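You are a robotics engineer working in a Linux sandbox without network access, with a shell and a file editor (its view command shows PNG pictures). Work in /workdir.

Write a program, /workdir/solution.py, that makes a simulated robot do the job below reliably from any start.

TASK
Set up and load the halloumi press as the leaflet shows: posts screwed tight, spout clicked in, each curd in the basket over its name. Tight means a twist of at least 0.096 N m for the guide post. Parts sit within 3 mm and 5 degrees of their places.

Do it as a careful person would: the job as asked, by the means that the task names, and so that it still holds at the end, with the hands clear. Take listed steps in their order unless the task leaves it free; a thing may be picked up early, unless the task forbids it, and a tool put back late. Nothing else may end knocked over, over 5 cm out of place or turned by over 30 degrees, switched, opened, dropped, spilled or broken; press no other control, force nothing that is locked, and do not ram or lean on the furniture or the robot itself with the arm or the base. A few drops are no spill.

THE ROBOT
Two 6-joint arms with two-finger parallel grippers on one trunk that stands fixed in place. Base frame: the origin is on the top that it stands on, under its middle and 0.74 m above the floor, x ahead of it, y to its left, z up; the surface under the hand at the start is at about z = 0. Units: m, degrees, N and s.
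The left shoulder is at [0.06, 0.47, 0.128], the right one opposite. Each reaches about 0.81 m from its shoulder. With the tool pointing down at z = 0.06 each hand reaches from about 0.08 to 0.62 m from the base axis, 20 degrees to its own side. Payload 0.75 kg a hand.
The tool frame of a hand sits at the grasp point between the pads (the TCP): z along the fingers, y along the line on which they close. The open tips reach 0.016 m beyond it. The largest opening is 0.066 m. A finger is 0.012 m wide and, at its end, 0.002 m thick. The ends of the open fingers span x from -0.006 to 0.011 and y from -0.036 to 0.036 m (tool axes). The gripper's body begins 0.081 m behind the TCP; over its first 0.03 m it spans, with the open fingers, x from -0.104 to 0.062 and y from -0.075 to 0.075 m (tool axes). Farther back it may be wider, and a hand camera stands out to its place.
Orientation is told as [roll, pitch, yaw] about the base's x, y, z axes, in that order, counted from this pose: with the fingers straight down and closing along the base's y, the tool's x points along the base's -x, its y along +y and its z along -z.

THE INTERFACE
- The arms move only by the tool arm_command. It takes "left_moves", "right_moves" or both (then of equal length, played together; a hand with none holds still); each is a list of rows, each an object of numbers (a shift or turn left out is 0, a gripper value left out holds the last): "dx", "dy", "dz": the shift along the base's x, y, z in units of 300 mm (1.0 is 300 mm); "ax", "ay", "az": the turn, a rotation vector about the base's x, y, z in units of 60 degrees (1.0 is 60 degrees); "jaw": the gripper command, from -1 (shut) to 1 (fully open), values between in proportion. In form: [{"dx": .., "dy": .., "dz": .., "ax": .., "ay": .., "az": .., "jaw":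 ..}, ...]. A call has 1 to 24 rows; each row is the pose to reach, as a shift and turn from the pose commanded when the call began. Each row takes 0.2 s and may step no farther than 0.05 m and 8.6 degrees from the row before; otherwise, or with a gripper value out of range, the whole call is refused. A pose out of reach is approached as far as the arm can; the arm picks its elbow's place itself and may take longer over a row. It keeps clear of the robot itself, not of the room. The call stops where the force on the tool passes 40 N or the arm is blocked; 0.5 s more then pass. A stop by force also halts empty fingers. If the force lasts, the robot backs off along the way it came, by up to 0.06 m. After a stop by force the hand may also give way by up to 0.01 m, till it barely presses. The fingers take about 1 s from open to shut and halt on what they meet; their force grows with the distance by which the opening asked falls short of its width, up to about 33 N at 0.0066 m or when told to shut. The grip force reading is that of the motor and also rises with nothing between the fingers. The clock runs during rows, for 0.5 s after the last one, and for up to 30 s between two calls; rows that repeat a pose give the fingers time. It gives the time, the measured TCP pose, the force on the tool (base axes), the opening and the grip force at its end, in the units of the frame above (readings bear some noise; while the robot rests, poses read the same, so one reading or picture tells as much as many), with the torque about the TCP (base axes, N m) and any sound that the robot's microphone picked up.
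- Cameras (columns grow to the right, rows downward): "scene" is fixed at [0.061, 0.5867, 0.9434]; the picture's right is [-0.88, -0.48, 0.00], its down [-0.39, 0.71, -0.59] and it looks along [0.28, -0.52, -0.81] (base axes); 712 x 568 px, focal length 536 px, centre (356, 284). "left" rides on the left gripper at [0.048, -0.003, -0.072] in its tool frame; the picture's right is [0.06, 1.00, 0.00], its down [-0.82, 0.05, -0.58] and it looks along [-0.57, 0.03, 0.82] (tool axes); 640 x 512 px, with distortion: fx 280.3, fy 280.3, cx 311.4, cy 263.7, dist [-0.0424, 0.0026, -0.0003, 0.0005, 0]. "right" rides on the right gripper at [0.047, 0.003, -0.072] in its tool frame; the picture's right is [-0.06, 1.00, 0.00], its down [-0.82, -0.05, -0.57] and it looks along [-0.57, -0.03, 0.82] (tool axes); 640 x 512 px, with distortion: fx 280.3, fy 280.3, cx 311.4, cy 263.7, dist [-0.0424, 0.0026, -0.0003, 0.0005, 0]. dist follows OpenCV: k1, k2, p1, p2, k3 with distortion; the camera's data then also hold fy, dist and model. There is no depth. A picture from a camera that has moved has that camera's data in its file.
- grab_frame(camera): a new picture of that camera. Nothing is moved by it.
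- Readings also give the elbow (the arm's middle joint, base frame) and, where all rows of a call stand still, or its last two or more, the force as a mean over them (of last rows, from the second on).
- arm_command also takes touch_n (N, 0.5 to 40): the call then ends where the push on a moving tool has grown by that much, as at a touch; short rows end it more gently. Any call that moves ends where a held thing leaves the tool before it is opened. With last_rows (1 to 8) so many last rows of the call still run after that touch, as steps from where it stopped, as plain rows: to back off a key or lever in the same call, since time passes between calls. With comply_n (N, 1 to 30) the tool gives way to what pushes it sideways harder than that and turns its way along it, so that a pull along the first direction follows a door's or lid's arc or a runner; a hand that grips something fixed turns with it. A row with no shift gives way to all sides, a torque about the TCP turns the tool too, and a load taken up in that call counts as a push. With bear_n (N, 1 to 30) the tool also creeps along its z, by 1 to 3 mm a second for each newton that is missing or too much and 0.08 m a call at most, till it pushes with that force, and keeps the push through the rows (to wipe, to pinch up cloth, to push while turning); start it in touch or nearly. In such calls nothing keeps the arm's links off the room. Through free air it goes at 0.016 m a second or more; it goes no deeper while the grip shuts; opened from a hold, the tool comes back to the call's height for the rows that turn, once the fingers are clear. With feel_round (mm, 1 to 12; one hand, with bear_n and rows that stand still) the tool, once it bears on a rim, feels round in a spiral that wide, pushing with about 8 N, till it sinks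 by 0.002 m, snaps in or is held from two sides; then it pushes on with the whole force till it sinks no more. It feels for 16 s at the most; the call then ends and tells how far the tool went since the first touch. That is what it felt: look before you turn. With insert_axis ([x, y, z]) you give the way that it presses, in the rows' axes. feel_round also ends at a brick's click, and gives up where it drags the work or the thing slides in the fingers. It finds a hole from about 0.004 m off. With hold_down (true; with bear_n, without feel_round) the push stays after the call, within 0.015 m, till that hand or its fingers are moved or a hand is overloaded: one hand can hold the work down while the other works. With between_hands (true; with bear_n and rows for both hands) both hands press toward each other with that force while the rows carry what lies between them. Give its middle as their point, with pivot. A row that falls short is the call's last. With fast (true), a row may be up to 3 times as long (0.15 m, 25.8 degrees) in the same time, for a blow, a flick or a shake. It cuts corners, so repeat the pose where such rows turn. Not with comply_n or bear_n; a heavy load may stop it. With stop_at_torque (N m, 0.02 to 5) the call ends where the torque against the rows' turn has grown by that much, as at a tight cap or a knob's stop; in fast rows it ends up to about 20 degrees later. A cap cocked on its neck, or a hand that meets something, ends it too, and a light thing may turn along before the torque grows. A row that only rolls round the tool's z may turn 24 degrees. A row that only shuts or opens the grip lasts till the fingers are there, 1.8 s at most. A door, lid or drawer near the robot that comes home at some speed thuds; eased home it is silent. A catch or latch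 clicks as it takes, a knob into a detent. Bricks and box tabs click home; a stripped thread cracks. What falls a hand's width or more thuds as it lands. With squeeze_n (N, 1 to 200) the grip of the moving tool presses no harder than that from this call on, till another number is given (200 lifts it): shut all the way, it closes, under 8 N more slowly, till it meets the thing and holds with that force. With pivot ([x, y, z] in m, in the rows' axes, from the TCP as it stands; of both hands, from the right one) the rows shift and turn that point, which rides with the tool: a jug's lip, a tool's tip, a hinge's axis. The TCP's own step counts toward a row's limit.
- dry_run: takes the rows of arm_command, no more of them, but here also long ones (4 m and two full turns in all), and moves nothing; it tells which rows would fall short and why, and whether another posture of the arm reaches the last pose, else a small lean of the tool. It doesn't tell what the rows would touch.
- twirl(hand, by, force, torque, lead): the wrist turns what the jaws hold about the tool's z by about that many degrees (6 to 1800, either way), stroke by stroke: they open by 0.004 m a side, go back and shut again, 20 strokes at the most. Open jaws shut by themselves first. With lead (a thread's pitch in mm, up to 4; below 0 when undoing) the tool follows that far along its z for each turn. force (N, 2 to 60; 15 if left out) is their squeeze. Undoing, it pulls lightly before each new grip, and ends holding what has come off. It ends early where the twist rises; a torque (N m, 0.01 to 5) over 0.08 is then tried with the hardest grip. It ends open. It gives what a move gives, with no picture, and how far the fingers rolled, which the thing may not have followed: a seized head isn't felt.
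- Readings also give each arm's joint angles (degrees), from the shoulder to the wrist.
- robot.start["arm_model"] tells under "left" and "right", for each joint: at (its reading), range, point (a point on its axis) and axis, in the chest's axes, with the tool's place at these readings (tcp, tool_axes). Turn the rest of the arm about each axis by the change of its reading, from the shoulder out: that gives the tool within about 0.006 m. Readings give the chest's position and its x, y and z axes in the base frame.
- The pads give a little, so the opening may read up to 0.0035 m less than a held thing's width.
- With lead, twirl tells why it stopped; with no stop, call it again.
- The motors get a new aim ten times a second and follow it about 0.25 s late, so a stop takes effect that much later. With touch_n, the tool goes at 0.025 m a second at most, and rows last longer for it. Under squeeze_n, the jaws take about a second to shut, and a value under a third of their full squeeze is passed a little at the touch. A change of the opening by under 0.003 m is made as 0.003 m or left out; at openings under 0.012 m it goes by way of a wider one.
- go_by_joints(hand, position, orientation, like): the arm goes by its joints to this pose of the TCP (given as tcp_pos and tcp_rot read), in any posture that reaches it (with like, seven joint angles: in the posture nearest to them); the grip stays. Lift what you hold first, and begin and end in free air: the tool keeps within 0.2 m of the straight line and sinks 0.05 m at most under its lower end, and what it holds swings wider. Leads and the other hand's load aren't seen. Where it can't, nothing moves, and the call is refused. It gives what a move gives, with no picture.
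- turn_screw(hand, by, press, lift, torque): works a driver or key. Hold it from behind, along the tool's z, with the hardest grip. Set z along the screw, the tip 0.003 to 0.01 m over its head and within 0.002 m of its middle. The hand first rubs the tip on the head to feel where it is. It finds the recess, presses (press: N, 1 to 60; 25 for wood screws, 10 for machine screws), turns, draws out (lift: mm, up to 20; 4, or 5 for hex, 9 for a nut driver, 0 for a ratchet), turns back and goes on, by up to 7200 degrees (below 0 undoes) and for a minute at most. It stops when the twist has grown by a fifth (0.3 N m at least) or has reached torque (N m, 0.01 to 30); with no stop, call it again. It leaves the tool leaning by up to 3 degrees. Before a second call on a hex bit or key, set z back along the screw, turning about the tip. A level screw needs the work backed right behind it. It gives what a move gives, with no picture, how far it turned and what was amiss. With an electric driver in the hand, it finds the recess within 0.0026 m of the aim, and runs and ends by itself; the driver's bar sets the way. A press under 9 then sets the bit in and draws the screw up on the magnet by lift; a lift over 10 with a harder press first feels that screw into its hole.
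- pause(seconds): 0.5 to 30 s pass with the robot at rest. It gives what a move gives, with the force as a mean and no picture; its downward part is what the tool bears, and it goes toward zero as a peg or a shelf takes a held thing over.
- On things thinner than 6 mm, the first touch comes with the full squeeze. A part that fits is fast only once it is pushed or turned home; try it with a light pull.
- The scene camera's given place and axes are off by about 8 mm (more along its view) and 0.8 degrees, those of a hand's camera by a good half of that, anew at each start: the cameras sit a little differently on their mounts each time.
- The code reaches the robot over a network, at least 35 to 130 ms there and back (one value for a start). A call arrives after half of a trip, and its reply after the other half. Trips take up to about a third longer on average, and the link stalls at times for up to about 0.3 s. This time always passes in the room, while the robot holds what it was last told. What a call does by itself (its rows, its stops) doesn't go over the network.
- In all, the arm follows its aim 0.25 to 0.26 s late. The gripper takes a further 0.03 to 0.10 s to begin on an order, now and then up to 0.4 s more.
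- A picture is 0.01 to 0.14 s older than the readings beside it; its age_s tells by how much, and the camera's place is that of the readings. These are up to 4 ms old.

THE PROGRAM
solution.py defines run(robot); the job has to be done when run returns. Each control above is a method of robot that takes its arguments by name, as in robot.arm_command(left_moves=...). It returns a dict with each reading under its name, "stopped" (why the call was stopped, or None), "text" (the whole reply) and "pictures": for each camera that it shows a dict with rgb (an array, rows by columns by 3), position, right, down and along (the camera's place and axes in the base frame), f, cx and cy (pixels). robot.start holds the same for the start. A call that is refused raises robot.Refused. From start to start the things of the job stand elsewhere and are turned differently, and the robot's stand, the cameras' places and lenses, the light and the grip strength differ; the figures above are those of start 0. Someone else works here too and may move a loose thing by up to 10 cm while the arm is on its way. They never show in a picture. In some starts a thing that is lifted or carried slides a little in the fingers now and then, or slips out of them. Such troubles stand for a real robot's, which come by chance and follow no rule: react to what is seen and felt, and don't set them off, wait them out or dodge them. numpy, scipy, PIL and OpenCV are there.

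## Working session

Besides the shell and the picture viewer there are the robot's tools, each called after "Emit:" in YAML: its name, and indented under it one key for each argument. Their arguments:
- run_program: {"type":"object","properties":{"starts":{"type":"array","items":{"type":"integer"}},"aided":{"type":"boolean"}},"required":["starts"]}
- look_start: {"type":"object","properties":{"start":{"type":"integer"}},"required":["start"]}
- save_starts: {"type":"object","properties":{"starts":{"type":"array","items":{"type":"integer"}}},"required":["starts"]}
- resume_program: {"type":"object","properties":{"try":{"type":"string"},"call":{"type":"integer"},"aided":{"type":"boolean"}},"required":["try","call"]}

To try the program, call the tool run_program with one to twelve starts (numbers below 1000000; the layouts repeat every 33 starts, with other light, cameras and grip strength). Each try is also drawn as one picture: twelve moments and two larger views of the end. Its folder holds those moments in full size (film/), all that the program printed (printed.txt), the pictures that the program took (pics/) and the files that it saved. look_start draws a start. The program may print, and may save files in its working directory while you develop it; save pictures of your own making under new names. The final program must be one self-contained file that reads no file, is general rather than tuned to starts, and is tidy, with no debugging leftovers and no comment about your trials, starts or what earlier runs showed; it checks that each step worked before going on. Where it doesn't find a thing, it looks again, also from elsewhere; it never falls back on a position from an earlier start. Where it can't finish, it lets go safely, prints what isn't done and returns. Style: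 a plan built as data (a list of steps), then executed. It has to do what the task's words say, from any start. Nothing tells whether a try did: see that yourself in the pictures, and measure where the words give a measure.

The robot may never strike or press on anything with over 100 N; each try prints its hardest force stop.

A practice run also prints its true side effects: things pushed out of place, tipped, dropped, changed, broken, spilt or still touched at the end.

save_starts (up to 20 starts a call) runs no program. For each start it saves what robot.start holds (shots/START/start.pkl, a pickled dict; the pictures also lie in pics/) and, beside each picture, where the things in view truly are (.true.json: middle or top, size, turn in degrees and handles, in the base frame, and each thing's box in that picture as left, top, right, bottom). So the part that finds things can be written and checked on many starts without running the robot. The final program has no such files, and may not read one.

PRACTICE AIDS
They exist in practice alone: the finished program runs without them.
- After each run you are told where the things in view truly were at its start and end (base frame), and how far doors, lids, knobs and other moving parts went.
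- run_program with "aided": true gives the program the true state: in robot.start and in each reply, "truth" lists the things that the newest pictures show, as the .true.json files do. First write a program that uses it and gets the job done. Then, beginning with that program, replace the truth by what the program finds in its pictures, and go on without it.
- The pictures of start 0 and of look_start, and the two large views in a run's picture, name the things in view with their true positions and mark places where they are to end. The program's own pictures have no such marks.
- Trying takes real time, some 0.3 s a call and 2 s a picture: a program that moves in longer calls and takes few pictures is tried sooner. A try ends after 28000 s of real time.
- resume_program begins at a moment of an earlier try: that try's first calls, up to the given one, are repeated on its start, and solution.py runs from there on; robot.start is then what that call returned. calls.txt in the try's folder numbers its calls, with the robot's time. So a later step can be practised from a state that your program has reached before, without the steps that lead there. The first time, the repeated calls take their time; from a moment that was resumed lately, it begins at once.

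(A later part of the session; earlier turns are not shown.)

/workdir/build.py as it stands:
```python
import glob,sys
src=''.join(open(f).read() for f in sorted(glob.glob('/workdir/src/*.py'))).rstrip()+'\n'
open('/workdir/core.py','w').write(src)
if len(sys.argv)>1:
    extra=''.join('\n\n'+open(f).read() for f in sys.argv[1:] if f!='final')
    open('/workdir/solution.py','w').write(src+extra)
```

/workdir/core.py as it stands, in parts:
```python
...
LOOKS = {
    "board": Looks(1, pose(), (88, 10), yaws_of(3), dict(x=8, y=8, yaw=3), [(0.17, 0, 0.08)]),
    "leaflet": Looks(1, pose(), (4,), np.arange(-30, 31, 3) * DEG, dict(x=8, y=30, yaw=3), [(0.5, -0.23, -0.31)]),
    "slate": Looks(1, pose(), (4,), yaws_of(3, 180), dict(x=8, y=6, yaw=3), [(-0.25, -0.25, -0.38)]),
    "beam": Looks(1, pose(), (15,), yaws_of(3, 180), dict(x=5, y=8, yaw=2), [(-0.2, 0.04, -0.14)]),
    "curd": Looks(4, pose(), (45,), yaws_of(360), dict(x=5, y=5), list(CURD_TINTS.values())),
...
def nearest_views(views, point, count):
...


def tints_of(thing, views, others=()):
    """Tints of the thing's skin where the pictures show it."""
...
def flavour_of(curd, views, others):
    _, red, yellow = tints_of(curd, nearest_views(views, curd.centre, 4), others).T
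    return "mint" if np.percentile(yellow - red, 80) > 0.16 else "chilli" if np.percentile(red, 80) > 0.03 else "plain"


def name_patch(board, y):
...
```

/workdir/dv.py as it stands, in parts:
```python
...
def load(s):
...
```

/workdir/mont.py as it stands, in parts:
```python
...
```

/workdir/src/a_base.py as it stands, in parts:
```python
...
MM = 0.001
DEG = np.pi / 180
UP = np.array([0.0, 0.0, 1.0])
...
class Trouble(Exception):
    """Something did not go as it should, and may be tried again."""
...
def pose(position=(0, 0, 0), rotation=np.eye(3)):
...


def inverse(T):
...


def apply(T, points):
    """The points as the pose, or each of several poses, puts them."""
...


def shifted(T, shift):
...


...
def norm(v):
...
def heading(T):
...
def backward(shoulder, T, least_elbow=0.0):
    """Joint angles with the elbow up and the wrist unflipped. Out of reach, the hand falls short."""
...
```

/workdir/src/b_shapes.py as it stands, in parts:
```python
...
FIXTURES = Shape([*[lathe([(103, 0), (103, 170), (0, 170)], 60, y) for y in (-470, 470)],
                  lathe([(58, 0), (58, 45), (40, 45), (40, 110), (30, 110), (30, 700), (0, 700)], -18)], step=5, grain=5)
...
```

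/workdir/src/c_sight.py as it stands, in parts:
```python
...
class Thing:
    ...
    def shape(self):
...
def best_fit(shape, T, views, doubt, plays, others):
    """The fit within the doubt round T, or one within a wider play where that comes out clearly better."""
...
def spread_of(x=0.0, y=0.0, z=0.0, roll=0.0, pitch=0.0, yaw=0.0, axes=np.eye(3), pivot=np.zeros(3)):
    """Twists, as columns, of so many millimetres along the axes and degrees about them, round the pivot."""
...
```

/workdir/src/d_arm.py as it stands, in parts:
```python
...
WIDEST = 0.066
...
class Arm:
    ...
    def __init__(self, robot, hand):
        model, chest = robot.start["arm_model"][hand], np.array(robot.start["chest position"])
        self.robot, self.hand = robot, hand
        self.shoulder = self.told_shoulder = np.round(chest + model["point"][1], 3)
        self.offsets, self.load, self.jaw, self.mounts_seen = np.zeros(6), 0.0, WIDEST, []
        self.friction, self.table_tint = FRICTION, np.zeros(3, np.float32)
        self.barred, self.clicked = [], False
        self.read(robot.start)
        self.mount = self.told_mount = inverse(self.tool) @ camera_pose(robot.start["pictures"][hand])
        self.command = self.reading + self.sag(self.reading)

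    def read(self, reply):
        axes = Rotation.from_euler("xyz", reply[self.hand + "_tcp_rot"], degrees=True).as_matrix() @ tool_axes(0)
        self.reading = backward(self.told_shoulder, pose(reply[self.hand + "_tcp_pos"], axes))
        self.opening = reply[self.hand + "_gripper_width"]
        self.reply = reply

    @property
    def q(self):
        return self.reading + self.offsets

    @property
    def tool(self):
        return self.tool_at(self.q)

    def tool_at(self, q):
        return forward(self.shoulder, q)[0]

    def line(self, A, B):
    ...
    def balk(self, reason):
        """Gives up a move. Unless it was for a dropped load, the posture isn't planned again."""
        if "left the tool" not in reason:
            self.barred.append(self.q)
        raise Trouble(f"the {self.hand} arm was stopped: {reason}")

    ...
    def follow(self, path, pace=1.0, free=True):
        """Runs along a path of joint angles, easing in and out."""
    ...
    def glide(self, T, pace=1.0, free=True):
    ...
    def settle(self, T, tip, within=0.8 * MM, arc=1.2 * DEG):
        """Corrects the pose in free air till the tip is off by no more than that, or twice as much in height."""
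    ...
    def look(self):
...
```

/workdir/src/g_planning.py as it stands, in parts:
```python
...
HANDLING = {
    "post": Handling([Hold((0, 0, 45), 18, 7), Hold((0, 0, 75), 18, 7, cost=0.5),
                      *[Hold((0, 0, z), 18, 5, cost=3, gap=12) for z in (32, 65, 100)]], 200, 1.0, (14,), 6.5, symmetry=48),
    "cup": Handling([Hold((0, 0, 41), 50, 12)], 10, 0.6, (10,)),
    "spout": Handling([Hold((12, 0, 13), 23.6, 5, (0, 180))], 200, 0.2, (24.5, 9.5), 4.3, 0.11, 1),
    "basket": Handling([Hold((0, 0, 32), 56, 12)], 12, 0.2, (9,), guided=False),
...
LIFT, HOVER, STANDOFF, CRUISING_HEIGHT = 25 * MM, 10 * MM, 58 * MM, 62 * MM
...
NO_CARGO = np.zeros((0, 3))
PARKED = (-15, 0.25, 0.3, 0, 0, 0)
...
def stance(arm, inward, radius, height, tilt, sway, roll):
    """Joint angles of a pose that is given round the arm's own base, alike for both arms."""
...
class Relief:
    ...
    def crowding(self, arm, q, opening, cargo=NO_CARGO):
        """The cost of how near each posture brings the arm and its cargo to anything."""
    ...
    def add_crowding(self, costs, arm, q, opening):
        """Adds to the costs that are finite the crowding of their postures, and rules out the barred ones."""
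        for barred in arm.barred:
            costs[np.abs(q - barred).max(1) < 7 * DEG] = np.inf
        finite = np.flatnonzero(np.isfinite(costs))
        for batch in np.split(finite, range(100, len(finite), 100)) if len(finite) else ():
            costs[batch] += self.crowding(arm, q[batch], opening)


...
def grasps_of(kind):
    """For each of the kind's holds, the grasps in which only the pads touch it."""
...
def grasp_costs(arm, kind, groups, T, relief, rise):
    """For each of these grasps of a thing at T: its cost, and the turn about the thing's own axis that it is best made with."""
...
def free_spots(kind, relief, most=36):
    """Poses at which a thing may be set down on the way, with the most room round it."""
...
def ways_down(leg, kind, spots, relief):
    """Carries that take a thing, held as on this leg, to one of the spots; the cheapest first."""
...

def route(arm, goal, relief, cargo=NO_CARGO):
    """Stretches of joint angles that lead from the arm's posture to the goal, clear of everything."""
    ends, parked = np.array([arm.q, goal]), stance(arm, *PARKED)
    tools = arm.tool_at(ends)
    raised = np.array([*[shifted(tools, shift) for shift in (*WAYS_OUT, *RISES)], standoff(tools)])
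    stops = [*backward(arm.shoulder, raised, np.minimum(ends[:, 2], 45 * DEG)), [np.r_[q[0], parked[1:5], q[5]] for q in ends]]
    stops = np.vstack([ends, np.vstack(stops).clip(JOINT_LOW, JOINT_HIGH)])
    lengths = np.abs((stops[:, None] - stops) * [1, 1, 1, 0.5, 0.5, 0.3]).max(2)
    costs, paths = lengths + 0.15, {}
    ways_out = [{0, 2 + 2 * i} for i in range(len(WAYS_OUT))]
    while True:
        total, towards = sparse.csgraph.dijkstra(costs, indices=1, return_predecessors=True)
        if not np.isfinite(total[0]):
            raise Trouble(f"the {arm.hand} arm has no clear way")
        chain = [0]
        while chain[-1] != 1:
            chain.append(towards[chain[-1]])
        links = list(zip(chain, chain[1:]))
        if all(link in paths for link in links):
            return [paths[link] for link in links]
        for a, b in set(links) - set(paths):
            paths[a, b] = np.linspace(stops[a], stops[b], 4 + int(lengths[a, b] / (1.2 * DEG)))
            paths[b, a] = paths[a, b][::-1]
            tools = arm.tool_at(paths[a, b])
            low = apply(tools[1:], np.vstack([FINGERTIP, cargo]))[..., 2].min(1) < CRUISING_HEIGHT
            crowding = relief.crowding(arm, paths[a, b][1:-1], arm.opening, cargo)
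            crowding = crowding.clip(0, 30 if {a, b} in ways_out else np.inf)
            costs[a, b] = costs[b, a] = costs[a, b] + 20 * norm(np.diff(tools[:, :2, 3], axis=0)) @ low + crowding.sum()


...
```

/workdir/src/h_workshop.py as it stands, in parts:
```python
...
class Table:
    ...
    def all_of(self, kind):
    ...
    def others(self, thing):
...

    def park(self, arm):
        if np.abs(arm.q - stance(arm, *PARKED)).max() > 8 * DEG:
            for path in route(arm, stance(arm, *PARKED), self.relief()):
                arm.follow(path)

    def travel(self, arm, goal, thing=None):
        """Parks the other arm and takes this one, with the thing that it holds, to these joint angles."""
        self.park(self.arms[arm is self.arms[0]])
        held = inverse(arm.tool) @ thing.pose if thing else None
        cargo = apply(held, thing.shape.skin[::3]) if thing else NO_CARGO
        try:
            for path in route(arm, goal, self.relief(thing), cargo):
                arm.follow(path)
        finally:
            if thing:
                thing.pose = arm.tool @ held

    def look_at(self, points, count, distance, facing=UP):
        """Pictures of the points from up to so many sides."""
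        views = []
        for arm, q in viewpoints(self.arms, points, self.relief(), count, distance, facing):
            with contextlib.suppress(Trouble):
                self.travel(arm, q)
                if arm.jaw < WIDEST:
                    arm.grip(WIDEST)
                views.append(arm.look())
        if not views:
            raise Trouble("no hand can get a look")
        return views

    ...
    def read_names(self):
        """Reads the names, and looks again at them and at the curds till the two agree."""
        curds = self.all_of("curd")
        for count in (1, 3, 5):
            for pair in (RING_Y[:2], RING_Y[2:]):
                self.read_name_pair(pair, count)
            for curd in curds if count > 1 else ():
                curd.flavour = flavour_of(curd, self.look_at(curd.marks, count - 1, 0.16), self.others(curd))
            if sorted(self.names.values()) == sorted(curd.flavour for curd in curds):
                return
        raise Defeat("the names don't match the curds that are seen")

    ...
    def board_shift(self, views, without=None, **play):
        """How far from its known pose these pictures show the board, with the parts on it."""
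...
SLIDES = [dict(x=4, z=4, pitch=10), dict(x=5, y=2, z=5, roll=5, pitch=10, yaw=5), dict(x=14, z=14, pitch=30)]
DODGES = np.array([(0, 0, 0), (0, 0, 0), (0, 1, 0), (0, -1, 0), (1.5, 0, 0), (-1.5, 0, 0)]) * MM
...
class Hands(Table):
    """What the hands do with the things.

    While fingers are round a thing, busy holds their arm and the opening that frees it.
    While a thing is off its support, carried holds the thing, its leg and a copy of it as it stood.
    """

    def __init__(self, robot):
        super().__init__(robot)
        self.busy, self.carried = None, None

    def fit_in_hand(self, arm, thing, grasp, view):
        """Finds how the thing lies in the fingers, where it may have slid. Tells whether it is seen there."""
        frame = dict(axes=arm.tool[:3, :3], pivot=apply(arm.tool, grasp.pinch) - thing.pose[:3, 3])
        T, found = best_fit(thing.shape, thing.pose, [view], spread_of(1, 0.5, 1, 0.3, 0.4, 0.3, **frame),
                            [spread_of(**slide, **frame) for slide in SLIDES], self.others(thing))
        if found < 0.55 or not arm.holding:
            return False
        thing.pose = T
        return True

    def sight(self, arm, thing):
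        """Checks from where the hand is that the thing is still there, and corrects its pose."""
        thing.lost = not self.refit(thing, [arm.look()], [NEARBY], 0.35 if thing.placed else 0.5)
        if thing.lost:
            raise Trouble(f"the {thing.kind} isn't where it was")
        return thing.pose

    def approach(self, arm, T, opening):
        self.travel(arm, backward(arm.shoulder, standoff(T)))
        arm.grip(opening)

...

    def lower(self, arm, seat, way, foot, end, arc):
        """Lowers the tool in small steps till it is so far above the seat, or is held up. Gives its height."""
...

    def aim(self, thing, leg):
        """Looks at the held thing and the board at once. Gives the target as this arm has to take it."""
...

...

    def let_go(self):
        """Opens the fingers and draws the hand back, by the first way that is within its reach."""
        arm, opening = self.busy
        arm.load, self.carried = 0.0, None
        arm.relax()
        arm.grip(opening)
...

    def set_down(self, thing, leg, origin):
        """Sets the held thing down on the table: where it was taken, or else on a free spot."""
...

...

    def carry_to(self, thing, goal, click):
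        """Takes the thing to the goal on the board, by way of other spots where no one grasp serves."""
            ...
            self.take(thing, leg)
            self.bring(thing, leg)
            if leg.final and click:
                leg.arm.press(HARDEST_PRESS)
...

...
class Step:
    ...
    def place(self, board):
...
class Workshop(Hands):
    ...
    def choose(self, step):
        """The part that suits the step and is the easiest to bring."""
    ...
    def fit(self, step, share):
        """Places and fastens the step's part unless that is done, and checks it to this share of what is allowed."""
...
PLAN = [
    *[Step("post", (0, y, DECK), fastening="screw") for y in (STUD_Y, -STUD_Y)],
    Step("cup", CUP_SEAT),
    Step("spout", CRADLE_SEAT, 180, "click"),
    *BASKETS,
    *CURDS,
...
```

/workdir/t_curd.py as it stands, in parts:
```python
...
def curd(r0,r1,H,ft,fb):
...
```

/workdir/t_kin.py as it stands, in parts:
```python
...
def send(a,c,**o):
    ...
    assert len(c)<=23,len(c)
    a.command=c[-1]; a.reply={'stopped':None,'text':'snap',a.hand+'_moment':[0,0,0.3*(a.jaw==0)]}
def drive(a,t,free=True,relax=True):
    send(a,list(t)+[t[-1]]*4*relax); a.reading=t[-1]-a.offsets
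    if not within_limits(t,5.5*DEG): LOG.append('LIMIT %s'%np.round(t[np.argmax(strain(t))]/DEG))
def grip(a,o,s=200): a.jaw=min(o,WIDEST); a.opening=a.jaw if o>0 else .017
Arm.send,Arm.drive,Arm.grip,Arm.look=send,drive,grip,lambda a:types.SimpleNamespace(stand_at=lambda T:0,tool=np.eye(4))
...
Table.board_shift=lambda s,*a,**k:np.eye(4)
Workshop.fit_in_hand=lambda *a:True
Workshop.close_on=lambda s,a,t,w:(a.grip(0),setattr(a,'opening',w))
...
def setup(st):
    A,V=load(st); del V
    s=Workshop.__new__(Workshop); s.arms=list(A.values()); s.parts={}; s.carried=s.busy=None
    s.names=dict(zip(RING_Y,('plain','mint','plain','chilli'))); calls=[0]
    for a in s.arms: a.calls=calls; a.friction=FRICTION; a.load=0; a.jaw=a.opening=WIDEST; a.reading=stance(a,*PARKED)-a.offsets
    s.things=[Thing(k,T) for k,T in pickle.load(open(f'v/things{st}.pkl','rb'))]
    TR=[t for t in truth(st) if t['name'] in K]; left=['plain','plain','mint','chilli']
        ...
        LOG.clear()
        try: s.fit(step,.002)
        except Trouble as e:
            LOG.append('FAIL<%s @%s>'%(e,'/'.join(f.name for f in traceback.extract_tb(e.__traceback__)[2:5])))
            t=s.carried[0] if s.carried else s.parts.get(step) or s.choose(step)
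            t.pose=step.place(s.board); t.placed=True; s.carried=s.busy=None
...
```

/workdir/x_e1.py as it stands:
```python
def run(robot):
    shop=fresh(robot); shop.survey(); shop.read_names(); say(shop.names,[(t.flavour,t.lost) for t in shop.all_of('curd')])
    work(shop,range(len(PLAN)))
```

```bash
cd /workdir && cat > ed.py <<'E'
def sub(p,a,b):
    p='/workdir/src/'+[f for f in __import__('os').listdir('/workdir/src') if f.startswith(p)][0] if len(p)==1 else p
    s=open(p).read(); assert s.count(a)==1,(p,a,s.count(a)); open(p,'w').write(s.replace(a,b))
def between(p,a,b,new):
    p='/workdir/src/'+[f for f in __import__('os').listdir('/workdir/src') if f.startswith(p)][0] if len(p)==1 else p
    s=open(p).read(); assert s.count(a)==1,(p,a,s.count(a)); i=s.index(a); j=s.index(b,i); open(p,'w').write(s[:i]+new+s[j:])
E
python3 - <<'E'
from ed import *
sub('d','''        self.barred, self.clicked = [], False
''','''        self.cargo, self.held, self.shunned, self.clicked = None, None, [], False
''')
sub('d','''        self.reply = reply

''','''        self.reply = reply
        if self.cargo:
            self.cargo.pose = self.tool @ self.held

    def hold(self, thing):
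        """From now on the thing's pose rides with the tool."""
        self.cargo, self.held = thing, inverse(self.tool) @ thing.pose

    @property
    def cargo_skin(self):
        return apply(self.held, self.cargo.shape.skin[::3]) if self.cargo else np.zeros((0, 3))

''')
sub('d','''        """Gives up a move. Unless it was for a dropped load, the posture isn't planned again."""
        if "left the tool" not in reason:
            self.barred.append(self.q)
''','''        """Gives up a move. Unless that is for a lost load, later plans shun the posture."""
        if "left the tool" not in reason:
            self.shunned.append(self.q)
''')
sub('g','''and rules out the barred ones."""
        for barred in arm.barred:
            costs[np.abs(q - barred).max(1) < 7 * DEG] = np.inf
''','''and their nearness to shunned ones."""
        for shunned in arm.shunned:
            costs += 8 * (1 - np.abs(q - shunned).max(1) / (15 * DEG)).clip(0)
''')
sub('g','def route(arm, goal, relief, cargo=NO_CARGO):','def route(arm, goal, relief):')
sub('g','    ends, parked = np.array([arm.q, goal]), stance(arm, *PARKED)\n','    ends, parked, cargo = np.array([arm.q, goal]), stance(arm, *PARKED), arm.cargo_skin\n')
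between('h','    def park(self, arm):','    def look_at(','''    def go(self, arm, goal):
        for path in route(arm, goal, self.relief(arm.cargo)):
            arm.follow(path)

    def park(self, arm):
        if np.abs(arm.q - stance(arm, *PARKED)).max() > 8 * DEG:
            self.go(arm, stance(arm, *PARKED))

    def travel(self, arm, goal):
        """Parks the other arm and takes this one to these joint angles."""
        self.park(self.arms[arm is self.arms[0]])
        self.go(arm, goal)

''')
between('h','    While fingers are round a thing','    def sight(','''    While fingers are round a thing, busy holds their arm and the opening that frees it.
    While a thing is off its support, carried holds its leg and a copy of it as it stood.
    """

    def __init__(self, robot):
        super().__init__(robot)
        self.busy, self.carried = None, None

    def fit_in_hand(self, leg, view):
        """Finds how the held thing lies in the fingers, where it may have slid."""
        arm, thing = leg.arm, leg.arm.cargo
        frame = dict(axes=arm.tool[:3, :3], pivot=apply(arm.tool, leg.grasp.pinch) - thing.pose[:3, 3])
        T, found = best_fit(thing.shape, thing.pose, [view], spread_of(1, 0.5, 1, 0.3, 0.4, 0.3, **frame),
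                            [spread_of(**slide, **frame) for slide in SLIDES], self.others(thing))
        if found > 0.55:
            thing.pose = T
            arm.hold(thing)
        if not arm.holding or (leg.final and found <= 0.55):
            arm.balk(f"the {thing.kind} isn't seen in its fingers")

''')
between('h','        held = inverse(arm.tool) @ thing.pose\n        held[1, 3]','    def lower(','''        self.carried = leg, replace(thing)
        arm.hold(thing)
        arm.held[1, 3] -= apply(arm.held @ grasp.tool, grasp.pinch)[1]
        rise = handling.gates[0] * MM + HOVER if thing.placed else LIFT
        arm.load, arm.clicked, thing.placed = handling.weight, False, False
        arm.glide(shifted(arm.tool, rise * UP), 0.3)
        self.fit_in_hand(leg, arm.look())

''')
between('h','    def aim(self','    def let_go(','''    def aim(self, leg):
        """Looks at the held thing and the board at once. Gives the target as this arm has to take it."""
        view = leg.arm.look()
        self.fit_in_hand(leg, view)
        return self.board_shift([view]) @ leg.target if leg.final else leg.target

    def descend(self, leg, target, gates, way):
        """Takes the held thing down through the gates to the target. Tells whether it got there."""
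        arm, handling = leg.arm, HANDLING[leg.arm.cargo.kind]
        seat, foot, arc = target @ inverse(arm.held), arm.held[:3, 3], min(1.2 * DEG, 1.2 * MM / arm.cargo.shape.radius)
        for gate, end in zip(gates, [*gates[1:], 0]):
            arm.settle(shifted(seat, gate * way), foot, (0.6 if leg.final else 2) * MM, arc)
            height = self.lower(arm, seat, way, foot, end, arc)
            if height > end + (handling.slack if leg.final else 12) * MM:
                arm.glide(shifted(seat, (gates[0] + HOVER) * way), 0.25)
                return False
        if leg.final and not handling.guided:
            arm.settle(shifted(seat, (max(height, 0) + 0.5 * MM) * way), foot, 0.7 * MM, arc)
        return True

    def bring(self, leg):
        """Carries the held thing to its target and lowers it there; where it is held up, a little to one side."""
        arm, kind = leg.arm, leg.arm.cargo.kind
        gates = np.array(HANDLING[kind].gates if leg.final else [6]) * MM
        way = UP + HANDLING[kind].slant * leg.target[:3, 0]
        self.travel(arm, backward(arm.shoulder, shifted(leg.target, (gates[0] + HOVER) * way) @ inverse(arm.held)))
        if not any(self.descend(leg, self.aim(leg) @ pose(aside), gates, way) for aside in DODGES):
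            raise Trouble(f"the {kind} doesn't go down into its place")

''')
sub('h','        arm.load, self.carried = 0.0, None\n','        arm.load, arm.cargo, self.carried = 0.0, None, None\n')
between('h','    def set_down(','    def carry_to(','''    def set_down(self, leg, origin):
        """Lifts the held thing clear and sets it down on the table: where it was taken, or else on a free spot."""
        arm, relief = leg.arm, self.relief(leg.arm.cargo)
        if not np.isfinite(relief.crowding(arm, arm.q[None], arm.opening, arm.cargo_skin)):
            with contextlib.suppress(Trouble):
                arm.glide(shifted(arm.tool, (HANDLING[origin.kind].gates[0] * MM + HOVER) * UP), 0.25)
        back = [replace(leg, target=origin.pose, final=False)] * (not origin.placed)
        for way in back + ways_down(leg, origin.kind, free_spots(origin.kind, relief), relief)[:2]:
            with contextlib.suppress(Trouble):
                if arm.holding:
                    return self.bring(way)
        raise Trouble(f"the {origin.kind} can't be set down")

    def free_hands(self):
        """Sets down what is held and draws the hand back. What has slipped out is to be looked for under it."""
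        if self.carried:
            leg, origin = self.carried
            if leg.arm.holding:
                self.set_down(leg, origin)
            else:
                thing, below = leg.arm.cargo, leg.arm.tool[:3, 3] * [1, 1, 0]
                ends = [end for end in (origin, replace(origin, pose=leg.target, placed=leg.final))
                        if norm((end.centre - below)[:2]) < 0.06]
                end = (*ends, Thing(thing.kind, shifted(LOOKS[thing.kind].rest, below)))[0]
                thing.pose, thing.placed, thing.lost = end.pose, end.placed, True
        if self.busy:
            self.let_go()

''')
sub('h','            self.bring(thing, leg)\n            if leg.final and click','            self.bring(leg)\n            if leg.final and click')
sub('h','''            for curd in curds if count > 1 else ():
''','''            for curd in (curd for curd in curds if count > 1 and not curd.lost):
''')
sub('f','''    _, red, yellow = tints_of(curd, nearest_views(views, curd.centre, 4), others).T
''','''    _, red, yellow = tints_of(curd, nearest_views(views, curd.centre, 4), others).T
    if len(red) == 0:
        return curd.flavour
''')
E
python3 - <<'E'
from ed import *
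p='/workdir/t_kin.py'
sub(p,'Workshop.fit_in_hand=lambda *a:True','Workshop.fit_in_hand=lambda *a:None')
sub(p,"a.command=c[-1]; a.reply","a.command=c[-1]; a.clicked=True; a.reply")
sub(p,"a.reading=t[-1]-a.offsets\n","a.reading=t[-1]-a.offsets\n    if a.cargo: a.cargo.pose=a.tool@a.held\n")
sub(p,"s.parts={};","s.parts={}; s.seated=set();")
sub(p,"a.calls=calls;","a.calls=calls; a.cargo=None; a.shunned=[]; a.clicked=False;")
sub(p,"try: s.fit(step,.002)\n        except Trouble as e:","try: s.fit(step,.75)\n        except (Trouble,Defeat) as e:")
sub(p,"t=s.carried[0] if s.carried else s.parts.get(step) or s.choose(step)","t=s.parts[step]; s.seated.add(step)")
sub(p,"a.jaw=a.opening=WIDEST\n        txt","a.jaw=a.opening=WIDEST; a.cargo=None\n        txt")
E
python3 build.py; ls v/things*.pkl | sed 's/[^0-9]//g' | sort -n | paste -sd' '; (timeout 570 python3 t_kin.py 0 7 11 3 4 6 > v/k1.txt 2>&1 &  timeout 570 python3 t_kin.py 1 2 5 8 9 10 > v/k2.txt 2>&1; wait); cat v/k1.txt v/k2.txt
```

```text
0 1 2 3 4 5 6 7 8 9 10 11 12 13 14 15 16 17 18 19 20 21 24 28 32
0 30s [727] post:R39/54(7)screwL0/240 post:R40/54(9)screwR0/240 spou:R32/32(10) beam:R16/16(8)
7 47s [713] post:R9/8(12)>[0.21 -0.20]>L40/54(7)screwL0/240 post:R22/72(8)screwR30/120 spou:FAIL<no hand can bring the spout to its place @carry_to> beam:L16/16(7)
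11 44s [642] post:FAIL<no hand can bring the post to its place @carry_to> post:R46/48(7)screwR40/100 spou:L8/8(5) beam:L16/16(5)
3 47s [748] post:R35/60(7)screwL40/120 post:R14/14(13)>[0.20 0.04]>R40/54(7)screwR0/240 spou:R16/16(6) bask:L48/48(13)>[0.28 0.06]>R24/24(5) beam:R16/16(7)
4 50s [772] post:R9/8(13)>[0.08 -0.02]>L46/48(8)screwL0/240 post:R17/78(9)screwR30/120 spou:L8/8(6) curd:R8/8(13)>[0.27 -0.12]>L48/48(9) beam:L24/24(8)
6 44s [783] post:R34/60(12)>[0.20 -0.03]>L0/0(4)screwL0/240 post:R16/78(9)screwR30/120 spou:L8/8(5) curd:R0/0(13)>[0.20 -0.09]>L32/32(9) beam:L32/32(9)
1 47s [743] post:R29/66(12)>[0.27 0.06]>L0/0(4)screwL0/240 post:R35/60(7)screwR40/120 spou:L8/8(6) curd:R32/32(14)>[0.26 -0.12]>L48/48(8) beam:L24/24(8)
2 28s [758] post:R21/72(9)screwL0/240 post:R27/66(8)screwR0/240 spou:L16/16(7) beam:L24/24(8)
5 27s [689] post:R21/72(9)screwL0/240 post:R16/78(9)screwR0/240 spou:FAIL<no hand can bring the spout to its place @carry_to> beam:L24/24(8)
8 46s [755] post:R23/72(9)screwL0/240 post:R20/14(16)>[0.02 -0.16]>R40/54(7)screwR30/120 spou:L24/24(8) beam:L32/32(9)
9 26s [709] post:R28/66(8)screwL40/120 post:R10/84(10)screwR0/240 spou:R16/16(7) beam:R32/32(9)
10 30s [762] post:R16/78(9)screwL30/160 post:R21/72(9)screwR0/240 spou:R8/8(6) beam:R24/24(8)
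```

```bash
cd /workdir && cat > t_map.py <<'E'
# plan view of a layout
from dv import *
import sys
ims=[]
for st in map(int,sys.argv[1:]):
    th=[Thing(k,T) for k,T in pickle.load(open(f'v/things{st}.pkl','rb'))]
    im=np.full((560,900,3),255,np.uint8)
    def px(P): return np.c_[450-P[:,1]*640,530-P[:,0]*640].astype(int)
    for P,c in [(FIXTURES.skin,(120,120,120))]+[(apply(t.pose,t.shape.skin),dict(spout=(0,0,255),post=(0,140,0),board=(0,160,220)).get(t.kind,(200,100,50))) for t in th]:
        for u in px(P): cv2.circle(im,tuple(map(int,u)),1,c,-1)
    cv2.putText(im,str(st),(10,30),0,1,(0,0,0),2); ims.append(im)
    for t in th:
        if t.kind in('spout','post'): print(st,t.kind,t.centre*1e3,'%.0f'%(heading(t.pose@inverse(LOOKS[t.kind].rest))/DEG))
cv2.imwrite('v/m.png',np.vstack(ims))
E
python3 t_map.py 5 7 11
```

```text
5 post [ 470.43 -395.16   12.61] -80
5 post [ 168.02 -329.88   12.13] 41
5 spout [118.22  12.5    8.  ] -98
7 spout [434.   293.04   8.  ] -4
7 post [ 438.07 -327.83   11.95] 19
7 post [ 494.2  -416.91   11.57] 157
11 spout [282.75 423.78   8.  ] 156
11 post [ 442.49 -240.44   12.15] 150
11 post [567.24  27.3   12.5 ] -97
```

View /workdir/v/m.png

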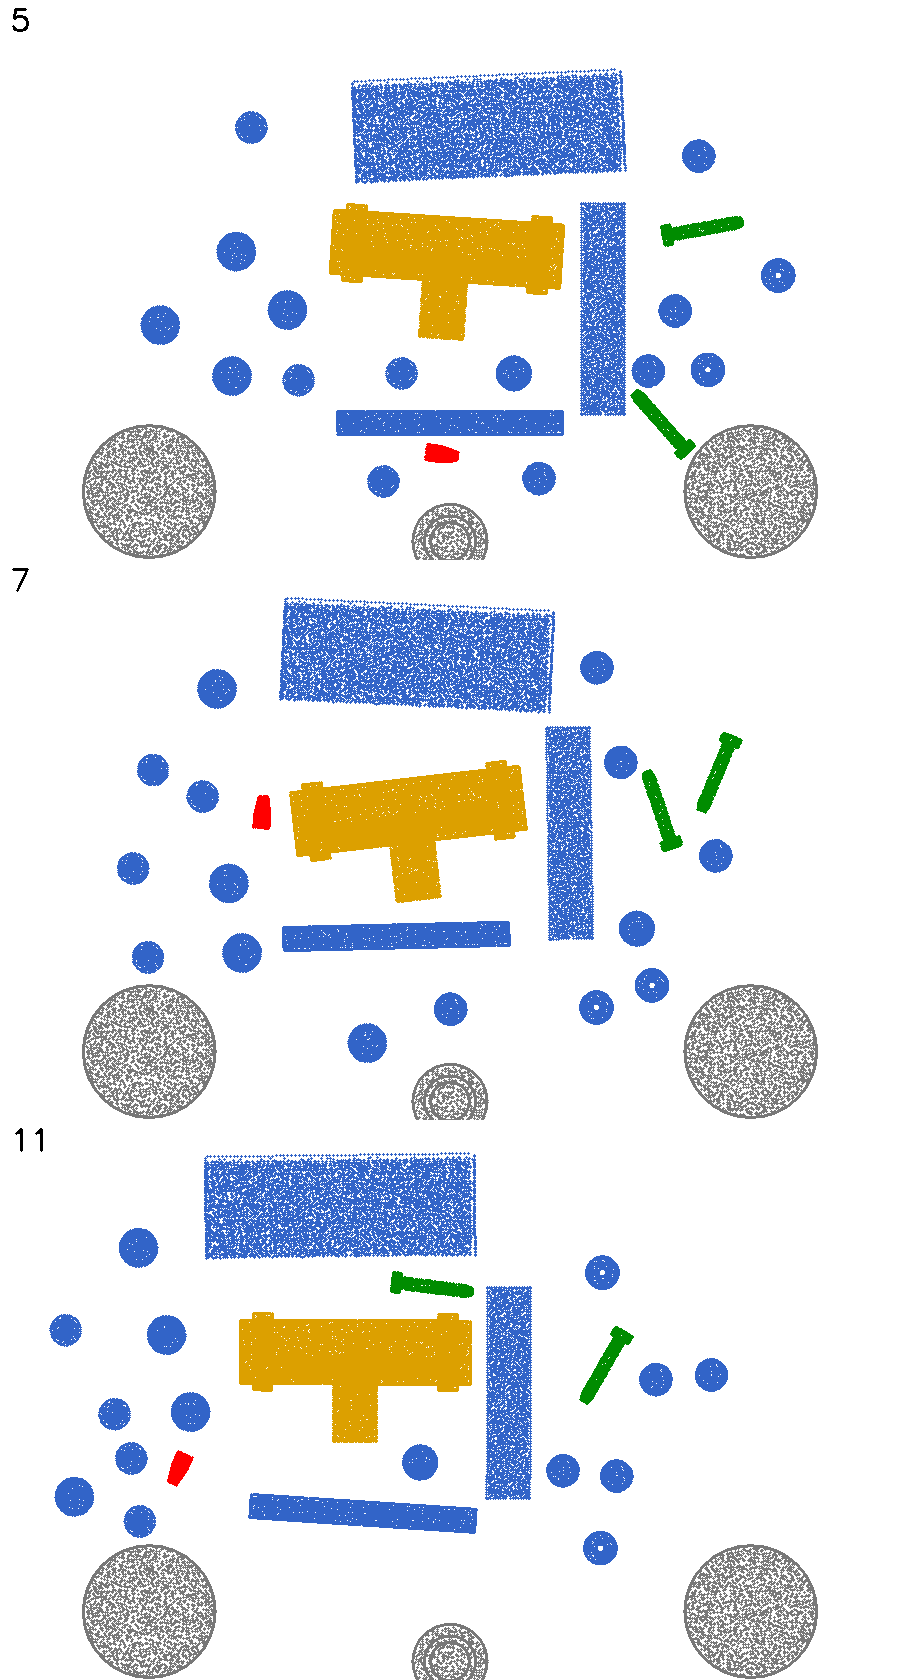

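```bash
cd /workdir && cat > t_why.py <<'E'
from t_kin import *
st,kind=int(sys.argv[1]),sys.argv[2]
s=setup(st)
if kind!='post':
    for t,step in zip(s.all_of('post'),PLAN): t.pose=step.place(s.board); t.placed=True
    t=s.all_of('cup')[0]; t.pose=PLAN[2].place(s.board); t.placed=True
goal=[p for p in PLAN if p.kind==kind][0].place(s.board)
for t in s.all_of(kind):
    relief=s.relief(t)
    for name,T,rise in (('start',t.pose,LIFT),('goal',goal,HANDLING[kind].gates[0]*MM+HOVER)):
        for arm in s.arms:
            c,sp=grasp_costs(arm,kind,grasps_of(kind),T,relief,rise); print(name,t.centre*1e3,arm.hand,np.round(c,1) if len(c)<40 else np.sort(c)[:5])
E
python3 t_why.py 5 spout; python3 t_why.py 7 spout; cat t_grip.py | head -40; ls v | head -100 | paste -sd' '
```

```text
start [118.22  12.5    8.  ] left [inf inf inf inf inf inf inf inf inf inf inf inf inf inf inf inf inf inf inf inf inf inf inf inf]
start [118.22  12.5    8.  ] right [inf inf inf inf inf inf inf inf inf inf inf inf inf inf inf inf inf inf inf inf inf inf inf inf]
goal [118.22  12.5    8.  ] left [1.6 1.4 1.3 1.9 inf inf inf inf inf inf inf inf inf inf inf inf inf 2.1 1.3 1.4 1.6 2.  2.4 3. ]
goal [118.22  12.5    8.  ] right [1.7 1.6 2.2 4.  inf inf inf inf inf inf inf inf inf inf inf inf inf inf 2.4 1.7 1.7 2.  2.4 3. ]
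start [434.   293.04   8.  ] left [inf inf inf inf inf inf inf inf inf inf inf inf inf inf inf inf inf inf inf inf inf inf inf inf]
start [434.   293.04   8.  ] right [inf inf inf inf inf inf inf inf inf inf inf inf inf inf inf inf inf inf inf inf inf inf inf inf]
goal [434.   293.04   8.  ] left [1.6 1.4 1.2 1.  1.1 1.7 7.4 inf inf inf inf inf inf inf inf 5.9 1.2 1.  1.2 1.4 1.6 2.  2.4 3. ]
goal [434.   293.04   8.  ] right [2.2 3.5 inf inf inf inf inf inf inf inf inf inf inf inf inf inf inf inf inf 4.  2.4 2.2 2.4 3. ]
from dv import *
D=pickle.load(open('runs/025_start4/gripper.pkl','rb')); A,V=unpack(D); ims=[]
for v,T in zip(V,D['tools']):
    c=v.project(apply(T,np.array([[0,0,-0.08]])))[0]
    items=[(GRIPPER_BODY,T)]
    v.rgb=(255*(v.rgb/255.)**0.6).astype(np.uint8)
    ims.append(overlay(v,items,scale=1.45,half=140,centre=c,flip=False))
mont(ims,'v/m.png',4)
a.png b.png col.pkl d1.txt d2.txt g.png k1.txt k2.txt leaf.png m.png map11.png map17.png map7.png o1.txt o2.txt p1.txt p2.txt p495.png p527.png scenes0.png scenes1.png scenes2.png things0.pkl things1.pkl things10.pkl things11.pkl things12.pkl things13.pkl things14.pkl things15.pkl things16.pkl things17.pkl things18.pkl things19.pkl things2.pkl things20.pkl things21.pkl things24.pkl things28.pkl things3.pkl things32.pkl things4.pkl things5.pkl things6.pkl things7.pkl things8.pkl things9.pkl z1.txt z2.txt
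```

```bash
cd /workdir && wc -l src/*.py x_dev.py x_e1.py build.py
```

```text
   147 src/a_base.py
   131 src/b_shapes.py
   245 src/c_sight.py
   191 src/d_arm.py
   114 src/e_calibration.py
   218 src/f_finding.py
   299 src/g_planning.py
   541 src/h_workshop.py
   129 x_dev.py
     3 x_e1.py
     6 build.py
  2024 total
```

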